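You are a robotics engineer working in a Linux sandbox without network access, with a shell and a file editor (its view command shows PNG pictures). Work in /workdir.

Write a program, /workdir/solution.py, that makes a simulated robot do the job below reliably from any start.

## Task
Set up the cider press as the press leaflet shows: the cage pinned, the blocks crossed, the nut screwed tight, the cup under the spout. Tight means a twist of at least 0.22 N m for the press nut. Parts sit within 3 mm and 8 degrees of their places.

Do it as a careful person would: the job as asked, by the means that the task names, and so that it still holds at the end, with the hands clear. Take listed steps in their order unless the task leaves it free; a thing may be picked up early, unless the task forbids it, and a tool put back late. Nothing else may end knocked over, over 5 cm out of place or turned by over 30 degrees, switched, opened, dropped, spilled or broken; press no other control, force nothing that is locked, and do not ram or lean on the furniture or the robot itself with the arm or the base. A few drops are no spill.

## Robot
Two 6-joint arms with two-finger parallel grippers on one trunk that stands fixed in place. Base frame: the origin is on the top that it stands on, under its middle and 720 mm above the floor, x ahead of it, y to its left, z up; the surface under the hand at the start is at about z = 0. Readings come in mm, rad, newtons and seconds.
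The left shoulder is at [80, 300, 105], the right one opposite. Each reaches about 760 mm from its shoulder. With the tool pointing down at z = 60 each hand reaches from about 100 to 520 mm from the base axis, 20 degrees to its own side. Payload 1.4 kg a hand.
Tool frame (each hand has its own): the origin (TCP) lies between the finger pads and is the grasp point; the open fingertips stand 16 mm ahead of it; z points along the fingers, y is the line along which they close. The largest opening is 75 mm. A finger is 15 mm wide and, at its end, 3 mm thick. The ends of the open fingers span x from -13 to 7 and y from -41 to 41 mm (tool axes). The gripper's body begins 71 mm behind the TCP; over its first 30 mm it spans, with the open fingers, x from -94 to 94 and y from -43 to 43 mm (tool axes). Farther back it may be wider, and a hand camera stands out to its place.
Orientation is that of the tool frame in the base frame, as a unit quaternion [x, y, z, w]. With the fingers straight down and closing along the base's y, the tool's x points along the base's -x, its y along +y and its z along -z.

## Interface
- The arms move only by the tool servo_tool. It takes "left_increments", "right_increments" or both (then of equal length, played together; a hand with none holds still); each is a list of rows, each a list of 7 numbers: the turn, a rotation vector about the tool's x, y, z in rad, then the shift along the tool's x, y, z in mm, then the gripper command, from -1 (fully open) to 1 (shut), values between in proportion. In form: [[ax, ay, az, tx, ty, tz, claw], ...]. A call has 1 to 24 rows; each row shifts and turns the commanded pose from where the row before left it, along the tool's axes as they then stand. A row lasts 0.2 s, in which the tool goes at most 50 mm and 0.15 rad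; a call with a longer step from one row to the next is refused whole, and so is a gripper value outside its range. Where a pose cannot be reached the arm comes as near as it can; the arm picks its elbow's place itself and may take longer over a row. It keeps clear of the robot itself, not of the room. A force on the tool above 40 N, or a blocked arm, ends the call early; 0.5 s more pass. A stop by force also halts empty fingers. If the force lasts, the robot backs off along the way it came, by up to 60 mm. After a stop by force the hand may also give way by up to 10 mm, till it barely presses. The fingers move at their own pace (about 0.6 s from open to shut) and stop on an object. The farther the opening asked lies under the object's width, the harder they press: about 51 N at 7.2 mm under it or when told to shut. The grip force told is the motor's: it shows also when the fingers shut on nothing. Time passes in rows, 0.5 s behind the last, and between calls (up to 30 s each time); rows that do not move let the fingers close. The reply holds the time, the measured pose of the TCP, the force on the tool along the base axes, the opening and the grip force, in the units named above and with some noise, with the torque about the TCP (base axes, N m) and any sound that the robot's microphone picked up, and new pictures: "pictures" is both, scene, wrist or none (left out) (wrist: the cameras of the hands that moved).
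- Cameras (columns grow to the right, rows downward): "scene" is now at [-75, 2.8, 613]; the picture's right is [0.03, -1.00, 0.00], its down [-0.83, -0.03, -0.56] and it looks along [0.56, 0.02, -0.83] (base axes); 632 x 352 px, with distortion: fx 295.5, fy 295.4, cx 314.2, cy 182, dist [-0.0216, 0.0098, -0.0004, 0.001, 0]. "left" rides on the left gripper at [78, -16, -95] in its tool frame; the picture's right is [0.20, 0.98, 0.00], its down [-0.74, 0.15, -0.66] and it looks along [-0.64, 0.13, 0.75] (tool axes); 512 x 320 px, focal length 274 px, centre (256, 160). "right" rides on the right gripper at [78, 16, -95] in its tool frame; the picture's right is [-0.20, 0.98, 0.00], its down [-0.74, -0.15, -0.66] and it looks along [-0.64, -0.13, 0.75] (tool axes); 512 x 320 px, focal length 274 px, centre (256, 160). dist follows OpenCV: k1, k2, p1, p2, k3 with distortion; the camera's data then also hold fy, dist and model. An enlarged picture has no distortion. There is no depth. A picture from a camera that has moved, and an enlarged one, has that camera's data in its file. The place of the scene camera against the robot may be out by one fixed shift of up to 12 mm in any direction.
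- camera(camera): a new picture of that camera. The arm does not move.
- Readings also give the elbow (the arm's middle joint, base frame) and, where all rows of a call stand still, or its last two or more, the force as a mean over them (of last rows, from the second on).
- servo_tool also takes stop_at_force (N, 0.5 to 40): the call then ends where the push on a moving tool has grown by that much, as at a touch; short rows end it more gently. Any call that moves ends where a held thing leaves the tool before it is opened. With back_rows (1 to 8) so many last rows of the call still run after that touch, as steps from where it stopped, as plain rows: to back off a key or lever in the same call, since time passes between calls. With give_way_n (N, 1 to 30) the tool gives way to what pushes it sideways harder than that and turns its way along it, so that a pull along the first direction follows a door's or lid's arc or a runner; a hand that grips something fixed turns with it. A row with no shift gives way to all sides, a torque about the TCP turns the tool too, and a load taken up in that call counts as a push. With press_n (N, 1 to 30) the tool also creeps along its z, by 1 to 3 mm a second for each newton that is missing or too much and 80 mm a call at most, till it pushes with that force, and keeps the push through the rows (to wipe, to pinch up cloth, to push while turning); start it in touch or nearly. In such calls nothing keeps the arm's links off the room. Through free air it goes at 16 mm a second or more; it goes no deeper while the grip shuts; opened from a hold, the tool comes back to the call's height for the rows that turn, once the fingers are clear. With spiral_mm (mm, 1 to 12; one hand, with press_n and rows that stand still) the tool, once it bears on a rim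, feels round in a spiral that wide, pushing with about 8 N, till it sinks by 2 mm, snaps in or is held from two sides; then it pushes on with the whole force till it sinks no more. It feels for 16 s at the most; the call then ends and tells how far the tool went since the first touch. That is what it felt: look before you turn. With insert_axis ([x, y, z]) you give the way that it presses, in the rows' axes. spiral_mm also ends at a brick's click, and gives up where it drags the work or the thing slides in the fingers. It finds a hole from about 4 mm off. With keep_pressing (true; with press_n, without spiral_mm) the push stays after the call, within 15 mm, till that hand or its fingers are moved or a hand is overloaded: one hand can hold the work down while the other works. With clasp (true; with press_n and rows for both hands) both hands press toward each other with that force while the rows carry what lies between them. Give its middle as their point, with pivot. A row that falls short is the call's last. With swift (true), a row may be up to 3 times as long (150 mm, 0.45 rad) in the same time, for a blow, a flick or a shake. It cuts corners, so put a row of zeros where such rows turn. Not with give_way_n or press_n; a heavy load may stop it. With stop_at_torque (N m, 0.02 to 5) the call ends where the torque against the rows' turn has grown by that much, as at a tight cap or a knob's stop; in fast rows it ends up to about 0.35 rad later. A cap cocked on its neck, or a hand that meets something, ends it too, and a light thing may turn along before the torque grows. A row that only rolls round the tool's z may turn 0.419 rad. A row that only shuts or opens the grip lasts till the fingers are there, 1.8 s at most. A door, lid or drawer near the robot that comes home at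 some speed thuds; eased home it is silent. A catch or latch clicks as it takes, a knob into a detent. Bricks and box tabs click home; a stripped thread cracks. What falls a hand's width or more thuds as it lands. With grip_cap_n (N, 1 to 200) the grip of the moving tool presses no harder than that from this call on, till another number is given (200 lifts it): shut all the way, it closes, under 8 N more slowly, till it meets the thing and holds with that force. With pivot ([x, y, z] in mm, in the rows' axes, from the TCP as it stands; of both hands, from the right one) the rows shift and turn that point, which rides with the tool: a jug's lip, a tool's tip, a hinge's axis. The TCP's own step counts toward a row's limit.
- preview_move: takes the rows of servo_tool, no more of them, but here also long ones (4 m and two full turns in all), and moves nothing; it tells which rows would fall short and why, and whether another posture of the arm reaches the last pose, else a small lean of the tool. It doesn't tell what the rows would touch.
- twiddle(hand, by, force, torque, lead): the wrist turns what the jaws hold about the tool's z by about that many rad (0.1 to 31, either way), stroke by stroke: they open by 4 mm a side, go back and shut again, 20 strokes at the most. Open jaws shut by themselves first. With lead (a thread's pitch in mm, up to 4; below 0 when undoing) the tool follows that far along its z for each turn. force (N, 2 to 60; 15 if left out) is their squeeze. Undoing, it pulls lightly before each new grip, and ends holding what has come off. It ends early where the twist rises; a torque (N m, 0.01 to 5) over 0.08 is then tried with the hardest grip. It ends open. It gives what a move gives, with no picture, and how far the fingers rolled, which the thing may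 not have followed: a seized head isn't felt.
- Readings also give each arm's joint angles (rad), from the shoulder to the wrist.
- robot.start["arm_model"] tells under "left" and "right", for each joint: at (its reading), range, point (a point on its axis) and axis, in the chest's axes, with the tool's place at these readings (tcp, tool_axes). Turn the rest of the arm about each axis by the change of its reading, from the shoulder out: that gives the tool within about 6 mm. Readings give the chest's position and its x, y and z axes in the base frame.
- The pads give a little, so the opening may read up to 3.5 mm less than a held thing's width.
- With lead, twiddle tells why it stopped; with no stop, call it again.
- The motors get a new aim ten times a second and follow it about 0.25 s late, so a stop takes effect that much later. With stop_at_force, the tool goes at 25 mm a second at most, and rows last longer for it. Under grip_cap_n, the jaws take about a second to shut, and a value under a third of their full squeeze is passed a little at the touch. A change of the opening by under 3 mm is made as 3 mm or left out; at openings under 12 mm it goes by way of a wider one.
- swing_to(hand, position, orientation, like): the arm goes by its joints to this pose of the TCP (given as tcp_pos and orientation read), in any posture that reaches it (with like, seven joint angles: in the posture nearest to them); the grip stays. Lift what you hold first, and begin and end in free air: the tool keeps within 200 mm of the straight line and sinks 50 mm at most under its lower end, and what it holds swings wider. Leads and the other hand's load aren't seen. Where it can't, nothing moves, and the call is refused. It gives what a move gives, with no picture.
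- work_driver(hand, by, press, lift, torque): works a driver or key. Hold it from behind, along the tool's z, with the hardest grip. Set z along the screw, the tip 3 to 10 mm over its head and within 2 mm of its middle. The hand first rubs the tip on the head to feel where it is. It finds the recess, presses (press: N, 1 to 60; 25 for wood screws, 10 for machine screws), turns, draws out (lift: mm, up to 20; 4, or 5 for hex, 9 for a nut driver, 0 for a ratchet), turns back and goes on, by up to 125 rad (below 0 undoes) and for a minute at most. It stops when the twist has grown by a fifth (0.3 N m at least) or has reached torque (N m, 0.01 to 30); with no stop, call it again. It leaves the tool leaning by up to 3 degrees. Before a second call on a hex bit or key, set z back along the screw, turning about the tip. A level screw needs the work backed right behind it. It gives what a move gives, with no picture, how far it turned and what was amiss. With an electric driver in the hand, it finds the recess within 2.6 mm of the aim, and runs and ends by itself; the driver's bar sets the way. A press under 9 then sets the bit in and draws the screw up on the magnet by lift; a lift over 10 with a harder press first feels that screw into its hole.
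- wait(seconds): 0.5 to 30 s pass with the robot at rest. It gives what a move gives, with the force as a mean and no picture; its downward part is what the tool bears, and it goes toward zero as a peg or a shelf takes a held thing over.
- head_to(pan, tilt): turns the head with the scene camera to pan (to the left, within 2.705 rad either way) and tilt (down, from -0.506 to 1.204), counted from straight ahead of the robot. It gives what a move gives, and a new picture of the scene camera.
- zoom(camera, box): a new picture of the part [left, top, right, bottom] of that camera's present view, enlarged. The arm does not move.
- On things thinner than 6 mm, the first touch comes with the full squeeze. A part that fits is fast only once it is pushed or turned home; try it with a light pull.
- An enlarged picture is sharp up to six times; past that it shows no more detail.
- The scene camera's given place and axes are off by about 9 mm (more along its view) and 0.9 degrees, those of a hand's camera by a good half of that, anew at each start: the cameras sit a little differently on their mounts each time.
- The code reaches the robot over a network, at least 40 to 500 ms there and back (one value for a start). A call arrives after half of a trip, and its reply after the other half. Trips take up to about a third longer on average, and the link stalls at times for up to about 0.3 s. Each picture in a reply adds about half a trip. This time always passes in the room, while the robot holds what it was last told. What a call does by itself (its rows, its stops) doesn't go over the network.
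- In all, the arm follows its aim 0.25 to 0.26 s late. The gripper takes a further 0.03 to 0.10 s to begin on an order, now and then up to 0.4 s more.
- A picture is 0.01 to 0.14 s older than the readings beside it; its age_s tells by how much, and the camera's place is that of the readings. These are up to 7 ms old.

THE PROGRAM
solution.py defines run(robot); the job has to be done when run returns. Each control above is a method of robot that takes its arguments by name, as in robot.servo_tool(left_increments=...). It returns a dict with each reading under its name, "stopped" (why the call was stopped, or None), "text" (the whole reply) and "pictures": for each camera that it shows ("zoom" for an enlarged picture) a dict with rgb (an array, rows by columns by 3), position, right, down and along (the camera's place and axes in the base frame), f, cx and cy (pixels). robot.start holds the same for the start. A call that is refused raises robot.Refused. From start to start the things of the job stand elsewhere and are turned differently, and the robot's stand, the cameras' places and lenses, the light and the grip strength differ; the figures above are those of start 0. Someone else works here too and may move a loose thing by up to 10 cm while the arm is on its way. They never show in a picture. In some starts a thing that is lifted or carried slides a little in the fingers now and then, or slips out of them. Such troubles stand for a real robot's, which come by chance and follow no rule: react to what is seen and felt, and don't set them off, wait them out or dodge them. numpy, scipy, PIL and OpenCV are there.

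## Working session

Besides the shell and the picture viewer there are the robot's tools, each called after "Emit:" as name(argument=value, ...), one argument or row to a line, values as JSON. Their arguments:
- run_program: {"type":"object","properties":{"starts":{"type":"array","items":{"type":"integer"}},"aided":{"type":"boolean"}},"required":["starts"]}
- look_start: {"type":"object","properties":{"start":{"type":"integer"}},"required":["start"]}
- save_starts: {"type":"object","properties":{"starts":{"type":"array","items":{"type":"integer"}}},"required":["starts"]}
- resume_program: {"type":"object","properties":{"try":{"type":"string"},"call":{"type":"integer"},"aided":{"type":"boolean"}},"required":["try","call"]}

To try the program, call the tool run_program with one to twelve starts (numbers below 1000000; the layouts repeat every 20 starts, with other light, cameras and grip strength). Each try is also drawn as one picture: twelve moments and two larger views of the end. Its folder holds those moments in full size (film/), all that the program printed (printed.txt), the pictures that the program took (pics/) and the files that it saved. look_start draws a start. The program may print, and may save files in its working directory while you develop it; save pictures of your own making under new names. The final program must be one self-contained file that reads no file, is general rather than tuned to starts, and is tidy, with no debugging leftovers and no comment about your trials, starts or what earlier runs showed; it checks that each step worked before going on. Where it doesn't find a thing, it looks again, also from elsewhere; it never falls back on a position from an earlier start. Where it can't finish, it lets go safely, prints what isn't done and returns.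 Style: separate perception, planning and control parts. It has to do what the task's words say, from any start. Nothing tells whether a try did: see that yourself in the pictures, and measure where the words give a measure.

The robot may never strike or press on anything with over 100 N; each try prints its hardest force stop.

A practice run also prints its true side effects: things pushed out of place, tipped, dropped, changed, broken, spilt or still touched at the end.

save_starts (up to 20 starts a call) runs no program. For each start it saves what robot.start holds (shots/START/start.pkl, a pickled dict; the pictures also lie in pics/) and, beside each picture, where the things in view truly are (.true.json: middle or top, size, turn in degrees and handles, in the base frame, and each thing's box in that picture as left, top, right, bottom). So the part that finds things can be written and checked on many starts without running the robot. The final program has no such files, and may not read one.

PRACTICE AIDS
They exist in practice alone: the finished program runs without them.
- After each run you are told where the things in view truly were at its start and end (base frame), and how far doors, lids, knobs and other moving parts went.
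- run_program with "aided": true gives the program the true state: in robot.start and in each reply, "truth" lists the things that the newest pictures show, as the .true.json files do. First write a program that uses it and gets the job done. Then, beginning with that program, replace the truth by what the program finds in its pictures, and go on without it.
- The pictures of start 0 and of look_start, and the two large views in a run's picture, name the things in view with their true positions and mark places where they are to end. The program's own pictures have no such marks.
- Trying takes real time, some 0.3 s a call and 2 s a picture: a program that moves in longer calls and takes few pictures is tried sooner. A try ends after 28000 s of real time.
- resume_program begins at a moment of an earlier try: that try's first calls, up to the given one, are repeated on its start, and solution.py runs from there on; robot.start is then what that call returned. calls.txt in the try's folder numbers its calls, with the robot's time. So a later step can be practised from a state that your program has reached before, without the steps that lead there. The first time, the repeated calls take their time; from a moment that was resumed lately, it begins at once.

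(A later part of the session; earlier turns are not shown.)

```bash
cd /workdir; cat src/g_plan.py
```

```text
# ======================================================================================
# Planning: grips, places and routes
# ======================================================================================

PARK = np.array([0.0, -0.55, 1.65, 0.65, np.pi / 2, 0.0])
PICK_ROOM, RELEASE_ROOM = 16, 6  # how much wider than the thing the fingers open
USUAL_ROOM, SCANT_ROOM = -1.0, -3.0  # the least free room, less the solids' slack
HUB, STIR_RADIUS, FINGERTIP = 31, 32.0, np.array([1.3, 0.0, TIP])


class Trouble(Exception):
    """A step did not go as planned."""


def room_solids():
    """The table top and the shelves beside it."""
    s = Shape()
    s.brick((-300, 900), (-900, 900), (-200, 0), slack=-2.5)
    s.brick((-300, 900), (-900, -650), (0, 900))
    return Solids.joined([s.finish().solids, STAND])


ROOM = room_solids()


def turns(count):
    return [pose(R=rz(2 * np.pi * n / count)) for n in range(count)]


def spins(kind):
    """The turns after which a thing is the same for the hand."""
    return turns(kind.folds or 24)


def upright(T):
    return tilt(T) < 0.8


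class Grip:
    """A way to hold a thing: the tool's pose in the thing's frame, and the width between the pads."""

    def __init__(self, tool, width, cost=0.0):
        self.tool, self.width, self.cost = tool, width, cost

    def opening(self, room):
        return min(round(self.width + room), 75)


def holds(kind):
    """Where the pads may take a thing: (point, heading of the fingers' flat side, width, cost)."""
    if kind in HALVES:
        return [((70.26 * math.cos(a), 70.26 * math.sin(a), 85 - depth), a + side, 10, 0.7 * (a - np.pi / 2) ** 2 + 3 / depth)
                for a in np.radians(np.arange(10, 180, 20)) for side in (np.pi / 2, -np.pi / 2) for depth in (8, 11)]
    if kind is LID:
        return [((0, KNOB_Y, 21.5), heading(T), 15, 0) for T in turns(24)]
    if kind is BLOCK:
        return [((x, 0, z), 0, 22, (x / 45) ** 2 + z / 30) for x in range(-36, 37, 6) for z in (13, 16.5)]
    if kind is PLATE:
        return [((x, 0, 6.5), 0, 48, (x / 30) ** 2) for x in (0, 10, -10, 20, -20, 30, -30, 38, -38)]
    if kind is NUT:
        return ([((0, 0, 15), yaw, HUB, yaw ** 2) for yaw in (0, 0.25, -0.25, 0.5, -0.5)]
                + [((x, 0, 16), 0, 9.6, 1.0) for x in (31, -31)])
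    height, width = {PIN: (62, 17), WASHER: (5.5, 35), CUP: (27, 56)}[kind]
    return [((0, 0, height), 0, width, 0)]


@functools.lru_cache(None)
def grips(kind, steep=False):
    """The grips on a kind of thing. The steep ones serve to stand up what has fallen over."""
    found, most = [], 66 if steep else 48
    for ((x, y, z), yaw, width, cost), lean in itertools.product(holds(kind), np.radians(np.arange(-most, most + 1, 6))):
        under_pad = 5.7 * abs(math.sin(lean)) + 4 * math.cos(lean)
        tool = tool_pose([x, y, max(z, under_pad + 1.2)], yaw, lean) @ pose(-PAD)
        if gripper_solids("left", width + 1).at(tool).gap_to(kind.shape.solids, 2) > -1.6:
            found.append(Grip(tool, width, cost + (lean - 0.1) ** 2))
    return found


def swung(q, angle):
    """The posture with the whole arm swung up about the shoulder."""
    return np.maximum(q - [0, angle, 0, 0, 0, 0], np.minimum(JOINT_LOW + 0.6, q))


def raised(hand, q, height):
    """The posture with the pads straight above where they are. Higher up, the tool has to lean outward for that."""
    frames = link_frames(hand, q)
    pads, across = frames[-1] @ pose(PAD), frames[0][:3, 1]
    for lean, room in ((0, 0.15), (height / 800, 0.1), (height / 400, 0.03)):
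        higher = inverse(hand, pose(pads[:3, 3] + height * UP, rot(-across * lean) @ pads[:3, :3]) @ pose(-PAD))
        if joint_room(higher) > min(room, joint_room(q) - 0.02):
            return higher
    return swung(q, height / 350)


def near_pose(T, grip):
    """From here the open hand goes straight to a grip on a thing at this pose."""
    tool, away = T @ grip.tool, 1.2 * UP + T[:3, 2]
    return shifted(tool, 24 * unit(away - (away @ tool[:3, 1]) * tool[:3, 1]))


def posture_cost(q):
    room = joint_room(q)
    if room < 0.06 or abs(q[4] - np.pi / 2) > 1.1:
        return np.inf
    return 12 * max(0.25 - room, 0) ** 2 + 0.15 * (q[4] - np.pi / 2) ** 2 + 0.03 * q[5] ** 2 + 0.6 * max(1.1 - q[2], 0)


def clearance(hand, q, gap, obstacles, load=None, most=30.0):
    """The free room round an arm and its load, which is given in tool axes."""
    frames = link_frames(hand, q)
    links = [link.at(F) for link, F in zip(LINKS, frames)]
    front = [solids.at(frames[-1]) for solids in (gripper_solids(hand, gap), load) if solids]
    room = min(solids.gap_to(obstacles, most) for solids in front + [Solids.joined(links[1:])])
    for own, spare in ((Solids.joined(links[:2]), 6), (links[2], -2)):
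        room = min(room, *(solids.gap_to(own, most - spare) + spare for solids in front))
    return room


def hover_pose(hand, near, gap, obstacles):
    """A little way back from a near pose, where the hand's camera has a good view; that pose itself if there is no room."""
    q = inverse(hand, near)
    for T in (near @ pose([0, 0, -42]), forward(hand, raised(hand, q, 38)), near @ pose([0, 0, -20])) if q is not None else ():
        if joint_room(inverse(hand, T)) > 0.04 and clearance(hand, inverse(hand, T), gap, obstacles, most=7) > 6:
            return T
    return near


def pointing(hand, point, turn, lean):
    """The tool's pose with the shut fingers' tip at a point, leaning away from the shoulder but for a turn."""
    return tool_pose(point, math.atan2(point[1] - 300 * SIDE[hand], point[0] - 60) + turn, lean) @ pose(-FINGERTIP)


def stirring(nut, R, angle):
    """The tool's pose with the shut fingers' tip on the circle of the nut's wings, just under them."""
    return pose(nut[:3, 3] + rz(angle) @ [STIR_RADIUS, 0, 10] - R @ FINGERTIP, R)


class Site:
    """Where a thing is taken up or put down.

    goal: gives its pose there, by the latest estimate; spins: the turns of that pose that do as well;
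    way: the shifts by which it comes or goes, the farthest first; room: how much wider than it the fingers open;
    landmarks: the things that the goal goes by; ahead: solids that will be in the way by the time it is used.
    """

    def __init__(self, planner, thing, goal, way, room, turned=None, landmarks=(), ahead=()):
        self.thing, self.goal, self.way, self.room, self.landmarks = thing, goal, way, room, landmarks
        self.spins, self.planner = turned or spins(thing.kind), planner
        self.poses = [goal() @ spin for spin in self.spins]
        self.obstacles = {hand: Solids.joined([planner.obstacles(hand, [thing]), *ahead]) for hand in SIDE}
        self.reach, self.best = functools.lru_cache(None)(self.reach), functools.lru_cache(None)(self.best)

    def reach(self, hand, grip):
        """The poses that the arm reaches with this grip, as (cost, index), the cheapest first."""
        found = []
        for index, T in enumerate(self.poses):
            tool, cost = T @ grip.tool, 0.0
            if tool[2, 2] < -0.38:
                for spot in (shifted(tool, self.way[0]), shifted(tool, 24 * UP), tool):
                    cost = max(cost, posture_cost(inverse(hand, spot))) if cost < np.inf else cost
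                found.append((cost + self.planner.reluctance(hand, tool) if cost < np.inf else cost, index))
        return sorted(f for f in found if f[0] < np.inf)

    def bound(self, hand, grip):
        return min(self.reach(hand, grip), default=[np.inf])[0]

    def clearance(self, hand, grip, T):
        tool, near, own = T @ grip.tool, near_pose(T, grip), self.thing.shape.solids.at(T)
        wide, least = grip.opening(self.room), 8.0
        checks = [(tool, wide, 0)] + [(shifted(tool, shift), round(grip.width), 0) for shift in self.way]
        for spot, gap, wanted in checks + [(near, wide, 2)]:
            q = inverse(hand, spot)
            least = min(least, -9 if q is None else clearance(hand, q, gap, self.obstacles[hand], most=14) - wanted)
            if least < -4:
                return least
        if least > 1.5 and hover_pose(hand, near, wide, self.obstacles[hand]) is near:
            least = 1.5
        return min(least, *(gripper_solids(hand, wide).at(spot).gap_to(own, 8) + 1.5 for spot in (tool, near)))

    def opening(self, hand, grip, T):
        """How far the fingers can open here to let go."""
        for room in (PICK_ROOM, 11):
            fingers = gripper_solids(hand, grip.opening(room))
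            if all(fingers.at(spot).gap_to(self.obstacles[hand], 4) > 2 for spot in (T @ grip.tool, near_pose(T, grip))):
                return grip.opening(room)
        return grip.opening(RELEASE_ROOM)

    def best(self, hand, grip, least=None):
        """The cost and the index of the pose with which this grip does best here, with at least so much room."""
        best, least = (np.inf, None), least or self.planner.least_room
        for cost, index in self.reach(hand, grip):
            if cost >= best[0]:
                break
            room = self.clearance(hand, grip, self.poses[index])
            cost += 0.06 * max(5 - room, 0) ** 2 if room > least else np.inf
            best = min(best, (cost, index), key=lambda b: b[0])
        return best


def cheapest(sites, choices, limit=np.inf, count=1):
    """The few (cost, hand, grip) that do best at all these sites."""
    bounds = []
    for hand, grip in choices:
        bound = grip.cost
        for site in sites:
            bound += site.bound(hand, grip) if bound < limit else 0
        bounds.append((bound, hand, grip))
    found = []
    for bound, hand, grip in sorted(bounds, key=lambda b: b[0]):
        if bound >= (found[-1][0] if len(found) == count else limit):
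            break
        cost = grip.cost
        for site in sites:
            cost += site.best(hand, grip)[0] if cost < limit else 0
        if cost < limit:
            found = sorted(found + [(cost, hand, grip)], key=lambda f: f[0])[:count]
    return found


class Transfer:
    """One hand takes a thing from a site; `spot` is where it puts it down to take it anew, if it has to."""

    def __init__(self, cost, hand, grip, pick, spot=None):
        self.cost, self.hand, self.grip, self.thing, self.spot = cost, hand, grip, pick.thing, spot
        self.spin, self.way = pick.spins[pick.best(hand, grip)[1]], pick.way


class Planner:
    REGRIP_COST = 1.6

    def __init__(self, world):
        self.world, self.shunned, self.least_room = world, [], USUAL_ROOM

    def reluctance(self, hand, tool):
        """The extra cost of a tool pose like those at which something has gone wrong."""
        twists = [twist_between(T, tool) for other, T in self.shunned if other == hand and norm((T - tool)[:3, 3]) < 35]
        return sum(2.0 for twist in twists if norm(twist[3:]) < 0.25)

    def obstacles(self, hand, apart=(), parked=True):
        """What an arm has to keep clear of. The other arm counts as parked, or else as it stands."""
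        world, other = self.world, next(h for h in SIDE if h != hand)
        parts = [ROOM] + ([arm_solids(other, PARK)] if parked else [world.robot_solids([other])])
        for thing in world.things:
            if thing not in apart and not thing.hand:
                solids = world.solids(thing)
                solids.slack = solids.slack - 2.5 * (thing.kind in BOARDS)
                parts.append(solids)
        return Solids.joined(parts)

    # ---- bringing things from place to place

    def lift(self, kind, T):
        """The shifts by which a thing leaves a place on the table or in a holder, the farthest first."""
        return [55 * T[:3, 2], 36 * T[:3, 2], 15 * T[:3, 2]] if kind is PIN and upright(T) else [30 * UP]

    def pick_site(self, thing, way=None, ahead=()):
        T = self.world.pose(thing)
        return Site(self, thing, lambda: T, self.lift(thing.kind, T) if way is None else way, PICK_ROOM, ahead=ahead)

    def spot_site(self, thing, spot, room=PICK_ROOM, ahead=()):
        return Site(self, thing, lambda: spot, self.lift(thing.kind, spot), room, ahead=ahead)

    def spots(self, thing):
        """Free and level places where a thing may be put down: a few for each heading. A pin needs a holder."""
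        world, shape = self.world, thing.shape
        others = Solids.joined([STAND] + [world.solids(t) for t in world.things if t is not thing and t.kind not in BOARDS])
        if thing.kind is PIN:
            holders = [world.pose(board) @ pose([*at, BOARD_TOP]) for board in world.of_kind(CAGE_BOARD) for at in PIN_HOLDERS]
            yield from (T for T in holders if shape.solids.at(T).gap_to(others) > 5)
            return
        grid = np.array([[x, y, 0.0] for x in range(150, 500, 25) for y in range(-450, 451, 25)])
        foot = shape.skin[shape.skin[:, 2] < 5][::3]
        for turn in turns(12)[:12 // (thing.kind.folds or 12)]:
            taken = []
            for middle, count in (([290, 40, 0], 3), ([250, -330, 0], 5), (world.centre(thing) * [1, 1, 0], 6)):
                for point in grid[np.argsort(np.linalg.norm(grid - middle, axis=1))[:200]]:
                    if len(taken) < count and all(norm(point - other) > 60 for other in taken):
                        T = shifted(turn, point - apply(turn, shape.centre * [1, 1, 0]))
                        if shape.solids.at(shifted(T, 5 * UP)).gap_to(others, 16) > 15:
                            heights = np.array([world.ground(apply(T, foot) + 10 * spin[:3, 0]) for spin in turns(4)])
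                            if np.ptp(heights) < 2.5:
                                taken.append(point)
                                yield shifted(T, heights.mean() * UP)

    def choices(self, thing):
        return [(hand, grip) for hand in SIDE for grip in grips(thing.kind, not upright(self.world.pose(thing)))]

    def taking(self, pick, limit=np.inf):
        """The best way just to take a thing; None if there is none."""
        return next((Transfer(*found, pick) for found in cheapest([pick], self.choices(pick.thing), limit)), None)

    def transfer(self, pick, place, ahead=()):
        """The best way to bring a thing to a site, with a stop on the table if need be; None if there is none.
        If solids are ahead, it always stops, where they will leave it within reach."""
        thing, choices = pick.thing, self.choices(pick.thing)
        best = None if ahead else next((Transfer(*found, pick) for found in cheapest([place, pick], choices)), None)
        if best and (thing.kind is PIN or best.cost < self.REGRIP_COST + 1):
            return best
        firsts, seconds = ([found for hand in SIDE for found in cheapest([site], [c for c in choices if c[0] == hand], count=14)]
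                           for site in (pick, place))
        for spot in self.spots(thing) if firsts and seconds else ():
            limit = (best.cost if best else np.inf) - self.REGRIP_COST
            site = self.spot_site(thing, spot, ahead=ahead)
            for later, _, _ in cheapest([site, place], [f[1:] for f in seconds], limit - min(f[0] for f in firsts)):
                for cost, hand, grip in cheapest([site, pick], [f[1:] for f in firsts], limit - later):
                    best = Transfer(cost + later + self.REGRIP_COST, hand, grip, pick, spot)
        return best

    def aside(self, thing, grip, preferred=()):
        """A site where a held thing can be put down; None if there is none."""
        sites = (self.spot_site(thing, spot, RELEASE_ROOM) for spot in itertools.chain(preferred, self.spots(thing)))
        return next((site for site in sites if site.best(thing.hand, grip)[0] < 4), None)

    def drag(self, thing):
        """For a thing with a hole that no grip reaches: the hand, its pose with a fingertip in that hole, and the shift
        that brings the thing within reach; None if there is none."""
        world, T, shape = self.world, self.world.pose(thing), thing.shape
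        hole, floor = apply(T, 2 * shape.centre) - 3 * UP, apply(T, shape.hull)[:, 2].min()
        others = Solids.joined([STAND] + [world.solids(t) for t in world.things if t is not thing and t.kind not in BOARDS])
        tools = [(hand, pointing(hand, hole, turn, lean)) for lean in (0.4, 0.55, 0.25, 0.7)
                 for turn in (0, 0.4, -0.4, 0.8, -0.8) for hand in SIDE]
        shifts = sorted((length * turn[:3, 0] for length in (60, 110) for turn in turns(12)),
                        key=lambda shift: norm((hole + shift)[:2] - [400, 20]) + 0.7 * norm(shift))
        for shift in shifts:
            grounds = [world.ground(apply(T, shape.skin) + share * shift) for share in (0.6, 1)]
            path = [shape.solids.at(shifted(T, share * shift + 2 * UP)).gap_to(others) for share in (0.3, 0.6, 1)]
            if np.max(grounds) > floor + 4 or np.ptp(grounds[1]) > 2 or min(path) < 5:
                continue
            end = self.spot_site(thing, pose([*(hole + shift)[:2], grounds[1].mean()], rz(heading(T))))
            for hand, tool in tools if cheapest([end], self.choices(thing), 2.5) else ():
                postures = [inverse(hand, shifted(tool, s)) for s in (0 * UP, 20 * UP, shift / 2, shift, shift + 20 * UP)]
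                if all(posture_cost(q) < np.inf and clearance(hand, q, 0, end.obstacles[hand], most=5) > 2 for q in postures):
                    return hand, tool, shift

    # ---- turning the nut

    def stir(self, nut):
        """The hand and the tool's orientation with which a fingertip can go round the nut."""
        T, found = self.world.pose(nut), []
        for hand, turn, lean in itertools.product(SIDE, (0, 0.3, -0.3, 0.6, -0.6), (0.45, 0.55, 0.7)):
            R = pointing(hand, T[:3, 3], turn, lean)[:3, :3]
            postures = [inverse(hand, shifted(stirring(T, R, a), z * UP)) for a in np.arange(8) * np.pi / 4 for z in (0, 30)]
            found.append((max(map(posture_cost, postures)) + 3 * lean + 0.3 * turn ** 2, hand, R, postures))
        for cost, hand, R, postures in sorted(found, key=lambda f: f[0]):
            obstacles = self.obstacles(hand, [nut])
            if cost < np.inf and all(clearance(hand, q, 0, obstacles, most=5) > 3 for q in postures):
                return hand, R
        raise Trouble("no finger can go round the nut")

    def stroke(self, nut):
        """How to take the nut by its hub so as to turn it farthest clockwise, and how far that is."""
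        pick, step, found = self.pick_site(nut, [24 * UP]), 0.15, []
        for hand, grip in self.choices(nut):
            for cost, index in pick.reach(hand, grip) if grip.width == HUB else ():
                tools = (pick.poses[index] @ pose(R=rz(-step * n)) @ grip.tool for n in range(1, 23))
                tools = list(itertools.takewhile(lambda T: posture_cost(inverse(hand, T)) < 0.7 > posture_cost(
                    inverse(hand, shifted(T, 24 * UP))), tools))
                found.append((cost + grip.cost, hand, grip, index, tools))
        best = (np.inf, None, 0.0)
        for cost, hand, grip, index, tools in sorted(found, key=lambda f: f[0] - 2 * step * len(f[4])):
            if cost - 2 * step * len(tools) < best[0] and pick.clearance(hand, grip, pick.poses[index]) > 1:
                free = list(itertools.takewhile(lambda T: all(clearance(
                    hand, inverse(hand, shifted(T, z * UP)), grip.opening(PICK_ROOM), pick.obstacles[hand], most=4) > 2
                    for z in (0, 24)), tools))
                if len(free) > 1 and cost - 2 * step * len(free) < best[0]:
                    best = (cost - 2 * step * len(free), (hand, grip, pick.spins[index]), step * len(free))
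        if best[1] is None:
            raise Trouble("no grip can turn the nut")
        return (*best[1], best[2])

    # ---- moving through free air

    def route(self, hand, goal, load=None):
        """The postures by which an arm gets to a goal posture, each with its share of the wanted room."""
        world = self.world
        start, obstacles = world.joints(hand), self.obstacles(hand, parked=False)
        solids = load and load.shape.solids.at(world.filter.value[load])
        wanted, gap = 16 + 2 * min(world.doubt(hand), 15), round(world.gap[hand])

        @functools.lru_cache(None)
        def room(q):
            return clearance(hand, np.array(q), gap, obstacles, solids, wanted)

        least, best = min(room(tuple(start)), room(tuple(goal)), 6) - 2, (np.inf, None)
        vias = [[(height, raised(hand, q, height)) for height in (0, 30, 60, 100, 150, 220)]
                + [(40 + 400 * angle, swung(q, angle)) for angle in (0.2, 0.4, 0.7, 1.2)] for q in (start, goal)]
        for (a, first), (b, second) in sorted(itertools.product(*vias), key=lambda pair: pair[0][0] + pair[1][0]):
            corners, cost, chain = [start, first, second, goal], 0.06 * (a + b), []
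            for A, B in zip(corners, corners[1:]):
                steps = math.ceil(norm((B - A) * [500, 500, 400, 250, 200, 110]) / 18 - 0.01)
                chain += [tuple(A + (B - A) * (n + 1) / steps) for n in range(steps)]
            for q in chain[2::4] + chain[::4] + chain[1::2]:
                if cost < best[0]:
                    cost += 14 * (1 - room(q) / wanted) ** 2 + 60 * (room(q) < least) if room(q) > min(least, 0) else np.inf
            best = min(best, (cost, chain), key=lambda c: c[0])
        if best[1] is None:
            raise Trouble("there is no free route")
        return [(np.array(q), room(q) / wanted) for q in best[1]]

    def view(self, hand, point, distance=330.0):
        """A posture with room to spare from which the hand's camera sees a point; None if there is none."""
        obstacles, mount = self.obstacles(hand), self.world.filter.value[hand, "mount"]
        outward = math.atan2(point[1] - 300 * SIDE[hand], point[0] - 60)
        others = [self.world.solids(t) for t in self.world.things if norm(self.world.centre(t) - point) > 60]
        blockers, found = Solids.joined(others + [STAND]), []
        for turn, lean, far in itertools.product((0, 0.5, -0.5, 1, -1, 1.6, -1.6), (0.15, 0.4, 0.65, -0.15), (1, 0.8, 1.25)):
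            T = tool_pose([0, 0, 0], outward + turn, lean)
            T = shifted(T, point - apply(T @ mount, np.array([0, 0.2, 1]) * distance * far))
            q = inverse(hand, T)
            if posture_cost(q) < np.inf and not blockers.hide(np.array([point]), apply(T, mount[:3, 3]))[0]:
                found.append((posture_cost(q) + 0.2 * abs(turn) + lean ** 2 + abs(far - 1), tuple(q)))
        wanted = 20 + 2 * min(self.world.doubt(hand), 15)
        return next((np.array(q) for _, q in sorted(found) if clearance(hand, np.array(q), 75, obstacles, most=60) > wanted), None)


# ======================================================================================
# Planning: the leaflet's steps
# ======================================================================================

LID_TOP, PLATE_TOP, NUT_SEAT = POMACE + 11.1, POMACE + 67.1, POMACE + 77.5
THREAD_START, PITCH = 196.0, 1.75
CUP_OUT, BLOCK_OUT = 140.5, 32.0
STACKED = (LID, BLOCK, PLATE, WASHER)


class Step:
    """One part's place in the frame of the press, and the shifts (in the part's frame) by which it gets there."""

    def __init__(self, name, kind, at, yaw, way):
        self.name, self.kind, self.place, self.way = name, kind, pose(at, rz(yaw)), np.array(way, float)
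        self.spins = turns(24) if kind is NUT else spins(kind)
        self.tries, self.passed = 0, False

    def lies_on(self, other):
        return self.kind in STACKED and other.kind in STACKED and self.place[2, 3] > other.place[2, 3]

    def misfit(self, T, goal):
        """How far a part at this pose is from its goal: sideways, upward and in angle."""
        spin = self.nearest_spin(T, goal)
        points = [self.kind.shape.centre] + [(x, 0, 56) for x in (EYE_X, -EYE_X) if self.kind in HALVES]
        shifts = apply(T, points) - apply(goal @ spin, points)
        angle = norm(rotvec((inv(goal @ spin) @ T)[:3, :3])) if len(self.spins) < 3 else tilt(inv(goal) @ T)
        return np.linalg.norm(shifts[:, :2], axis=1).max(), shifts[0, 2], angle

    def nearest_spin(self, T, goal):
        return max(self.spins, key=lambda spin: np.trace(inv(goal @ spin) @ T))


def leaflet_steps():
    half_way, pin_way = [(0, 12, 78), (0, 12, 25), (0, 12, 4), (0, 0, 2.5)], [(0, 0, 64), (0, 0, 43), (0, 0, 20)]
    lid_way, block_way = [(0, 32, 56), (0, 0.5, 33), (0, 0.5, 6)], [(0, 14, 45), (0, 0, 27), (0, 0, 4)]
    pin_foot = FLOOR + HIGH_EYE[1] - PIN_SHAFT
    return [Step("the low-eyed cage half", LOW_HALF, (0, 0, FLOOR), 0, half_way),
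            Step("the high-eyed cage half", HIGH_HALF, (0, 0, FLOOR), np.pi, half_way),
            Step("the far locking pin", PIN, (EYE_X, 0, pin_foot), 0, pin_way),
            Step("the locking pin by the spout", PIN, (-EYE_X, 0, pin_foot), 0, pin_way),
            Step("the far lid", LID, (0, 0, POMACE), -np.pi / 2, lid_way),
            Step("the near lid", LID, (0, 0, POMACE), np.pi / 2, lid_way),
            Step("the left lower block", BLOCK, (0, BLOCK_OUT, LID_TOP), 0, block_way),
            Step("the right lower block", BLOCK, (0, -BLOCK_OUT, LID_TOP), np.pi, block_way),
            Step("the far upper block", BLOCK, (BLOCK_OUT, 0, LID_TOP + 22), -np.pi / 2, block_way),
            Step("the near upper block", BLOCK, (-BLOCK_OUT, 0, LID_TOP + 22), np.pi / 2, block_way),
            Step("the thrust plate", PLATE, (0, 0, LID_TOP + 44), 0, [(0, 0, 64), (0, 0, 49), (0, 0, 28), (0, 0, 5)]),
            Step("the washer", WASHER, (0, 0, PLATE_TOP), 0, [(0, 0, 52), (0, 0, 37), (0, 0, 18), (0, 0, 4)]),
            Step("the press nut", NUT, (0, 0, THREAD_START + 0.7), 0, [(0, 0, 30), (0, 0, 15.5), (0, 0, 6)]),
            Step("the cup", CUP, (-CUP_OUT, 0, 0), 0, [(-28, 0, 70), (-28, 0, 3), (0, 0, 3)])]
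```

```bash
cd /workdir; cat src/h_control.py src/i_skills.py
```

```text
# ======================================================================================
# Control: moving the arms and the fingers
# ======================================================================================

FAST, CARRY, TURNING, STEADY, SLOW = 44.0, 32.0, 26.0, 12.0, 5.0  # mm a row; 330 mm count as one rad
MOST_ROWS, TOUCH = 24, 18.0
PAD_CORNERS = PAD + np.array([[20, 0, 0], [-20, 0, 0], [0, 25, 0], [0, -25, 0]])


def row_time(A, B, pace):
    twist = twist_between(A, B)
    return max(norm(twist[:3]), 330 * norm(twist[3:])) / pace


def paced(start, legs):
    """Poses a row apart, through legs (pose, pace), starting and ending gently. Also gives the legs left over."""
    poses, times = [start], [0.0]
    while legs and times[-1] < MOST_ROWS - 6:
        T, pace = legs[0]
        time, left = row_time(poses[-1], T, pace), MOST_ROWS - 4 - times[-1]
        poses.append(T if time <= left else moved(poses[-1], twist_between(poses[-1], T) * left / time))
        times.append(times[-1] + min(time, left) + 1e-9)
        legs = legs[1:] if time <= left else legs
    ramp = min(2.5, times[-1] / 2)
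    middles = np.arange(math.ceil(times[-1] + ramp + 0.2)) + 0.5
    speeds = np.minimum(np.minimum(middles, middles[::-1]), max(ramp, 0.5))
    at = np.interp(np.cumsum(speeds) / speeds.sum() * times[-1], times, np.arange(len(times))).clip(max=len(times) - 1 - 1e-9)
    return [moved(poses[int(a)], twist_between(poses[int(a)], poses[int(a) + 1]) * (a % 1)) for a in at], legs


class Arms:
    def __init__(self, robot, world):
        self.robot, self.world, self.readings = robot, world, robot.start
        self.claw = {hand: -1.0 for hand in SIDE}
        self.load = {hand: None for hand in SIDE}
        self.width = {hand: 0.0 for hand in SIDE}

    def play(self, hand, poses, **options):
        """Sends the arm from the first pose through the others, one a row. Tells whether it was stopped."""
        twists = [twist_between(A, B) for A, B in zip(poses, poses[1:])]
        rows = [[*map(float, twist[3:]), *map(float, twist[:3]), self.claw[hand]] for twist in twists]
        try:
            self.readings = self.robot.servo_tool(**{hand + "_increments": rows}, **options)
        except self.robot.Refused as refusal:
            raise Trouble(f"a move was refused ({refusal})")
        self.world.take(self.readings)
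        thing, width, stopped = self.load[hand], self.width[hand], self.readings["stopped"] or ""
        if thing and ("left the tool" in stopped or self.world.gap[hand] < max(width - 7, width / 2)):
            self.unload(hand)
            thing.fallen = True
            raise Trouble(f"the {thing.kind.name} slipped out of the fingers")
        return bool(stopped)

    def follow(self, hand, legs, **options):
        """Moves the tool through legs (pose as the arm reads it, pace). Tells whether it was stopped."""
        poses = [self.world.read[hand]]
        while legs:
            start = poses[-1]
            poses, legs = paced(start, legs)
            if self.play(hand, [start] + poses, **options):
                return True
        return False

    def travel(self, hand, route):
        top = CARRY if self.load[hand] else FAST
        legs = [(forward(hand, self.world.joints_to_read(hand, q)), np.clip(top * room, STEADY, top)) for q, room in route]
        if self.follow(hand, legs) or (legs and norm((self.world.read[hand] - legs[-1][0])[:3, 3]) > 30):
            raise Trouble("the arm was stopped on its way")

    def glide(self, hand, poses, pace=STEADY, **options):
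        """Moves the tool straight through true poses. Tells whether it was stopped."""
        poses = [self.world.pose_to_read(hand, T) for T in poses]
        if any(T is None for T in poses):
            raise Trouble("a pose is out of reach")
        return self.follow(hand, [(T, pace) for T in poses], **options)

    def miss(self, hand, T):
        """How far the load, or else the pads, are from where this tool pose has them. Height counts half."""
        thing = self.load[hand]
        points = apply(self.world.filter.value[thing], thing.shape.hull) if thing else PAD_CORNERS
        shifts = (apply(self.world.tool(hand), points) - apply(T, points)) * [1, 1, 0.5]
        return norm(shifts) / math.sqrt(len(points))

    def settle(self, hand, T, within, most=9.0):
        """The joints are soft, so what is left of a move is made up for; in all by `most`, in case something is in
        the way. Tells whether the tool has about got there."""
        for _ in range(4):
            left = norm((self.world.tool(hand) - T)[:3, 3])
            most -= left
            if self.miss(hand, T) <= within or most < 0:
                break
            self.glide(hand, [T], SLOW)
        return self.miss(hand, T) < within + 1.3

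    def twist(self, hand):
        """The twist that the hand reads about the upright through its pads."""
        lever = self.world.read[hand][:3, :3] @ PAD / 1000
        return abs((self.readings[hand + "_wrist_torque"] - np.cross(lever, self.readings[hand + "_ft_force"]))[2])

    def set_gap(self, hand, gap):
        self.claw[hand] = float(np.clip(1 - gap / 37.5, -1, 1))

    def move_fingers(self, hand, gap, **options):
        self.set_gap(hand, gap)
        self.play(hand, [self.world.read[hand]] * 2, **options)

    def shut(self, hand, thing, grip):
        """Shuts the fingers on a thing that lies between them as the grip has it."""
        self.move_fingers(hand, 0, grip_cap_n=18.0 if thing.kind is CUP else 200.0)
        if not -5 < self.world.gap[hand] - grip.width < 3.5:
            raise Trouble(f"the fingers did not shut well on the {thing.kind.name}")

    def grasp(self, hand, thing, grip):
        self.shut(hand, thing, grip)
        self.world.attach(thing, hand, grip.tool)
        self.load[hand], self.width[hand] = thing, grip.width

    def grip(self, hand):
        """How the hand holds its load now."""
        return Grip(inv(self.world.filter.value[self.load[hand]]), self.width[hand])

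    def unload(self, hand):
        self.world.detach(self.load[hand])
        self.load[hand] = None

    def release(self, hand, gap):
        self.unload(hand)
        self.move_fingers(hand, gap)


# ======================================================================================
# Control: taking, putting and screwing, guided by the pictures
# ======================================================================================

REST = 0.3 * UP  # where a thing is let go, against its place
SEATED_TWIST, TIGHT_TWIST = 0.25, 0.48  # N m; the readings hold up to about 0.15 of the joints' own friction


class Skills:
    def __init__(self, world, watcher, planner, arms):
        self.world, self.watcher, self.planner, self.arms = world, watcher, planner, arms
        self.origin = []  # the place on the table that the load came from, if it did

    # ---- getting about

    def go(self, hand, q):
        other = next(h for h in SIDE if h != hand)
        for mover, goal in ((other, PARK), (hand, q)):
            if abs(self.world.joints(mover) - goal).max() > (0.12 if goal is PARK else 0.01):
                self.arms.travel(mover, self.planner.route(mover, goal, self.arms.load[mover]))

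    def go_to(self, hand, T):
        q = inverse(hand, T)
        if joint_room(q) < 0:
            raise Trouble("a pose is out of reach")
        self.go(hand, q)

    def park(self):
        self.go("left", PARK)

    def unfold(self):
        """From the start, both arms go up and back, out of the head's view."""
        world, arms = self.world, self.arms
        for hand in SIDE:
            arms.follow(hand, [(shifted(world.read[hand], 70 * UP) @ pose(R=ry(-0.45)), FAST)])
            arms.travel(hand, [(world.joints(hand) + (PARK - world.joints(hand)) * n / 12, 1.0) for n in range(1, 13)])

    def withdraw(self, hand):
        """Takes a hand up from whatever it is at."""
        world, arms = self.world, self.arms
        if abs(world.joints(hand) - PARK).max() > 0.12:
            if not arms.load[hand] and arms.claw[hand] == 1 and world.gap[hand] > 3:
                arms.move_fingers(hand, world.gap[hand] + 10)
            arms.travel(hand, [(raised(hand, world.joints(hand), height), 0.2) for height in (20, 40)])

    def back_off(self, hand, near):
        """Takes the fingers out by way of a near pose, to where the hand's camera sees what they have left."""
        hover = hover_pose(hand, near, round(self.world.gap[hand]), self.planner.obstacles(hand))
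        self.arms.glide(hand, [near, hover], 9)

    def look_from(self, hand, point, distance=330.0):
        """Brings a hand's camera to see a point and gives its picture; None if there is no such view."""
        q = self.planner.view(hand, np.array(point, float), distance)
        if q is not None:
            self.go(hand, q)
            return self.watcher.hand_picture(hand)

    def fail(self, hand, tool, why):
        """Gives up a move; the planner then prefers other poses of the tool."""
        self.planner.shunned.append((hand, tool))
        raise Trouble(why)

    # ---- taking

    def reach_for(self, hand, thing, grip, hover=True):
        """Brings the open fingers round a thing, looking on the way."""
        world, arms, name = self.world, self.arms, thing.kind.name
        planned = world.pose(thing)

        def check_place():
            if thing.lost or norm((world.pose(thing) - planned)[:3, 3]) > 14:
                raise Trouble(f"the {name} is not where it was")

        arms.set_gap(hand, grip.opening(PICK_ROOM))
        if hover:
            self.go_to(hand, hover_pose(hand, near_pose(planned, grip), grip.opening(PICK_ROOM), self.planner.obstacles(hand)))
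            self.watcher.look(hand, [thing])
            check_place()
            arms.glide(hand, [near_pose(world.pose(thing), grip)])
        else:
            self.go_to(hand, near_pose(planned, grip))
        shown = self.watcher.sees(hand, thing)
        check_place()
        T = world.pose(thing)
        if not shown:
            self.fail(hand, T @ grip.tool, f"the {name} does not show before the fingers")
        if self.planner.pick_site(thing, [10 * UP]).clearance(hand, grip, T) < -3.5:
            raise Trouble(f"there is no room for the fingers at the {name}")
        arrived = arms.settle(hand, near_pose(T, grip), 2.0, 25)
        if not arrived or arms.glide(hand, [T @ grip.tool], SLOW, stop_at_force=TOUCH) or not arms.settle(hand, T @ grip.tool, 1.1):
            self.fail(hand, T @ grip.tool, f"the fingers did not get to the {name}")

    def take(self, plan):
        world, arms, hand, thing = self.world, self.arms, plan.hand, plan.thing
        world.turn_frame(thing, plan.spin)
        self.reach_for(hand, thing, plan.grip)
        self.origin = [] if thing.fitted else [world.pose(thing)]
        self.planner.shunned.append((hand, world.tool(hand)))
        arms.grasp(hand, thing, plan.grip)
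        self.planner.shunned.pop()
        way = [shifted(world.tool(hand), shift) for shift in reversed(plan.way)]
        if arms.glide(hand, way, 8, stop_at_force=30 if thing.fitted else None) or norm((world.tool(hand) - way[-1])[:3, 3]) > 16:
            raise Trouble(f"the {thing.kind.name} does not come free")
        self.watcher.look(hand, [thing])

    def drag(self, thing, hand, tool, shift):
        """Pulls a thing along the table, with a fingertip in its hole."""
        world, arms, planned = self.world, self.arms, self.world.centre(thing)
        arms.set_gap(hand, 0)
        self.go_to(hand, shifted(tool, 20 * UP))
        if not self.watcher.inspect(hand, thing) or norm(world.centre(thing) - planned) > 14:
            raise Trouble(f"the {thing.kind.name} is not where it was")
        tool = shifted(tool, world.centre(thing) - planned)
        arms.settle(hand, shifted(tool, 20 * UP), 1.0, 25)
        arms.glide(hand, [tool], SLOW)
        arms.settle(hand, tool, 0.8)
        first = world.tool(hand)
        arms.glide(hand, [shifted(first, -7 * UP), shifted(first, shift - 7 * UP)], SLOW, stop_at_force=TOUCH)
        T, gone = world.pose(thing), (world.tool(hand) - first)[:3, 3] * [1, 1, 0]
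        world.turn_frame(thing, inv(T) @ shifted(T, gone))
        world.loosen(thing, 4, 0.15)
        self.back_off(hand, shifted(world.tool(hand), 30 * UP))
        if not self.watcher.inspect(hand, thing):
            raise Trouble(f"the {thing.kind.name} did not follow the finger")

    # ---- putting

    def align(self, site, target, within, most):
        """Looks and corrects until the load is at a target, which moves with the estimate. Tells whether it got there."""
        thing, hand = site.thing, site.thing.hand
        for _ in range(3):
            self.watcher.inspect(hand, thing, site.landmarks)
            small = self.arms.miss(hand, target()) < within + 1.2
            if not self.arms.settle(hand, target(), within, most):
                return False
            if small:
                break
        return True

    def lower(self, site, surely=True):
        """Carries the load along a site's way until it is down. Where it meets something it backs out and tries again;
        if it need not go surely to its place, it stays where it meets the ground."""
        world, arms, thing, hand = self.world, self.arms, site.thing, site.thing.hand
        index = site.best(hand, arms.grip(hand), -3.5)[1]
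        if index is None:
            raise Trouble(f"the {thing.kind.name} cannot be put down as it is held")

        def target(shift):
            return shifted(site.goal() @ site.spins[index], shift) @ arms.grip(hand).tool

        way = [*site.way, REST]
        if arms.miss(hand, target(way[0])) > 12:
            self.go_to(hand, target(way[0]))
        for _ in range(3):
            world.loosen(thing, 1.0, 0.03)
            for n, shift in enumerate(way):
                stopped = n > 0 and arms.glide(hand, [target(shift)], SLOW, stop_at_force=TOUCH)
                precise = n > 0 and norm((shift - way[-1])[:2]) < 14 and (n < 2 or shift[2] < 15)
                if stopped or not self.align(site, functools.partial(target, shift), 0.7 if precise else 1.6, 9 if n else 30):
                    break
                if surely and n < len(way) - 1:
                    self.check_load(site, site.goal() @ site.spins[index])
            else:
                return
            if not surely and n == len(way) - 1:
                return
            world.jolt(0.5, 0.005)
            arms.glide(hand, [target(shift) for shift in way[max(n - 1, 0)::-1]], 8)
        self.fail(hand, target(REST), f"the {thing.kind.name} does not go into its place")

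    def check_load(self, site, T):
        thing, hand = site.thing, site.thing.hand
        for mark in site.landmarks:
            if mark.lost or (mark.kind is PRESS and mark.misses > 1):
                raise Trouble(f"the {mark.kind.name} is not where it was")
        if thing.misses > 3 or site.clearance(hand, self.arms.grip(hand), T) < -4.5:
            raise Trouble(f"the {thing.kind.name} has slid in the fingers")

    def let_go(self, site):
        world, arms, thing, hand = self.world, self.arms, site.thing, site.thing.hand
        grip, T = arms.grip(hand), world.pose(thing)
        arms.release(hand, site.opening(hand, grip, T))
        thing.fitted = bool(site.landmarks) and thing.kind is not CUP
        self.back_off(hand, near_pose(T, grip))
        return self.watcher.inspect(hand, thing, site.landmarks)

    def put(self, site, surely=True):
        """Puts the load down at a site. Tells whether it shows there afterwards."""
        self.lower(site, surely)
        return self.let_go(site)

    def set_down(self, thing):
        """Puts the load back where it came from, or else on a free spot."""
        site = self.planner.aside(thing, self.arms.grip(thing.hand), self.origin)
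        self.origin = []
        if not site:
            raise Trouble(f"there is no spot for the {thing.kind.name}")
        self.put(site, surely=False)

    # ---- screwing

    def note_turn(self, nut, angle, doubt):
        """Takes in that the nut has been turned clockwise."""
        self.world.turn_frame(nut, pose([0, 0, -PITCH * angle / (2 * np.pi)], rz(-angle)))
        self.world.loosen(nut, 0.2 + 0.06 * angle, [0.005, 0.005, doubt])
        self.world.jolt(0.4, 0.01)

    def stir(self, nut, angle, landmarks):
        """Runs the loose nut down its thread: one fingertip goes round and pushes a wing."""
        world, arms, (hand, R) = self.world, self.arms, self.planner.stir(nut)
        arms.set_gap(hand, 0)
        self.go_to(hand, shifted(stirring(world.pose(nut), R, heading(world.pose(nut)) + np.pi / 2), 28 * UP))
        self.watcher.inspect(hand, nut, landmarks)
        T = world.pose(nut)
        circle = [shifted(stirring(T, R, heading(T) + np.pi / 2 - a), -UP * PITCH * a / (2 * np.pi))
                  for a in np.linspace(0, angle + 1.3, round(6 * angle) + 8)]
        arms.settle(hand, shifted(circle[0], 28 * UP), 1.5, 25)
        if arms.glide(hand, circle[:1], SLOW, stop_at_force=TOUCH) or not arms.settle(hand, circle[0], 1.5):
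            raise Trouble("the fingertip did not get between the nut's wings")
        nut.threaded = True
        self.note_turn(nut, angle, 0.3)
        if arms.glide(hand, circle[1:] + circle[-2:-5:-1], 9):
            raise Trouble("the fingertip was stopped on its way round")
        self.back_off(hand, shifted(circle[-4], 26 * UP))
        self.watcher.find_turn(nut, self.watcher.hand_picture(hand))
        self.watcher.inspect(hand, nut, landmarks)

    def stroke(self, nut):
        """Turns the nut by its hub as far as the arm goes, and tightens it once it seats. Tells whether it is tight."""
        world, arms, (hand, grip, spin, angle) = self.world, self.arms, self.planner.stroke(nut)
        world.turn_frame(nut, spin)
        self.reach_for(hand, nut, grip, hover=False)
        arms.shut(hand, nut, grip)
        nut.threaded, first = True, world.tool(hand)

        def turned():
            return -wrap(heading(world.tool(hand) @ inv(first)) + angle / 2) + angle / 2

        def turn(by, pace, **options):
            axis, T = pose(world.pose(nut)[:3, 3]), world.tool(hand)
            arc = [axis @ pose([0, 0, -PITCH * a / (2 * np.pi)], rz(-a)) @ inv(axis) @ T for a in np.linspace(0, by, round(8 * by) + 2)]
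            return arms.glide(hand, arc[1:], pace, **options)

        if turn(angle, TURNING, stop_at_torque=SEATED_TWIST) or arms.twist(hand) > SEATED_TWIST:
            for _ in range(25):
                if arms.twist(hand) > TIGHT_TWIST or turned() > angle + 0.05:
                    break
                turn(0.03, SLOW)
        tight = arms.twist(hand) > TIGHT_TWIST
        self.note_turn(nut, turned(), 0.05)
        arms.move_fingers(hand, grip.opening(PICK_ROOM))
        arms.glide(hand, [shifted(world.tool(hand), 28 * UP)], 9)
        return tight
```

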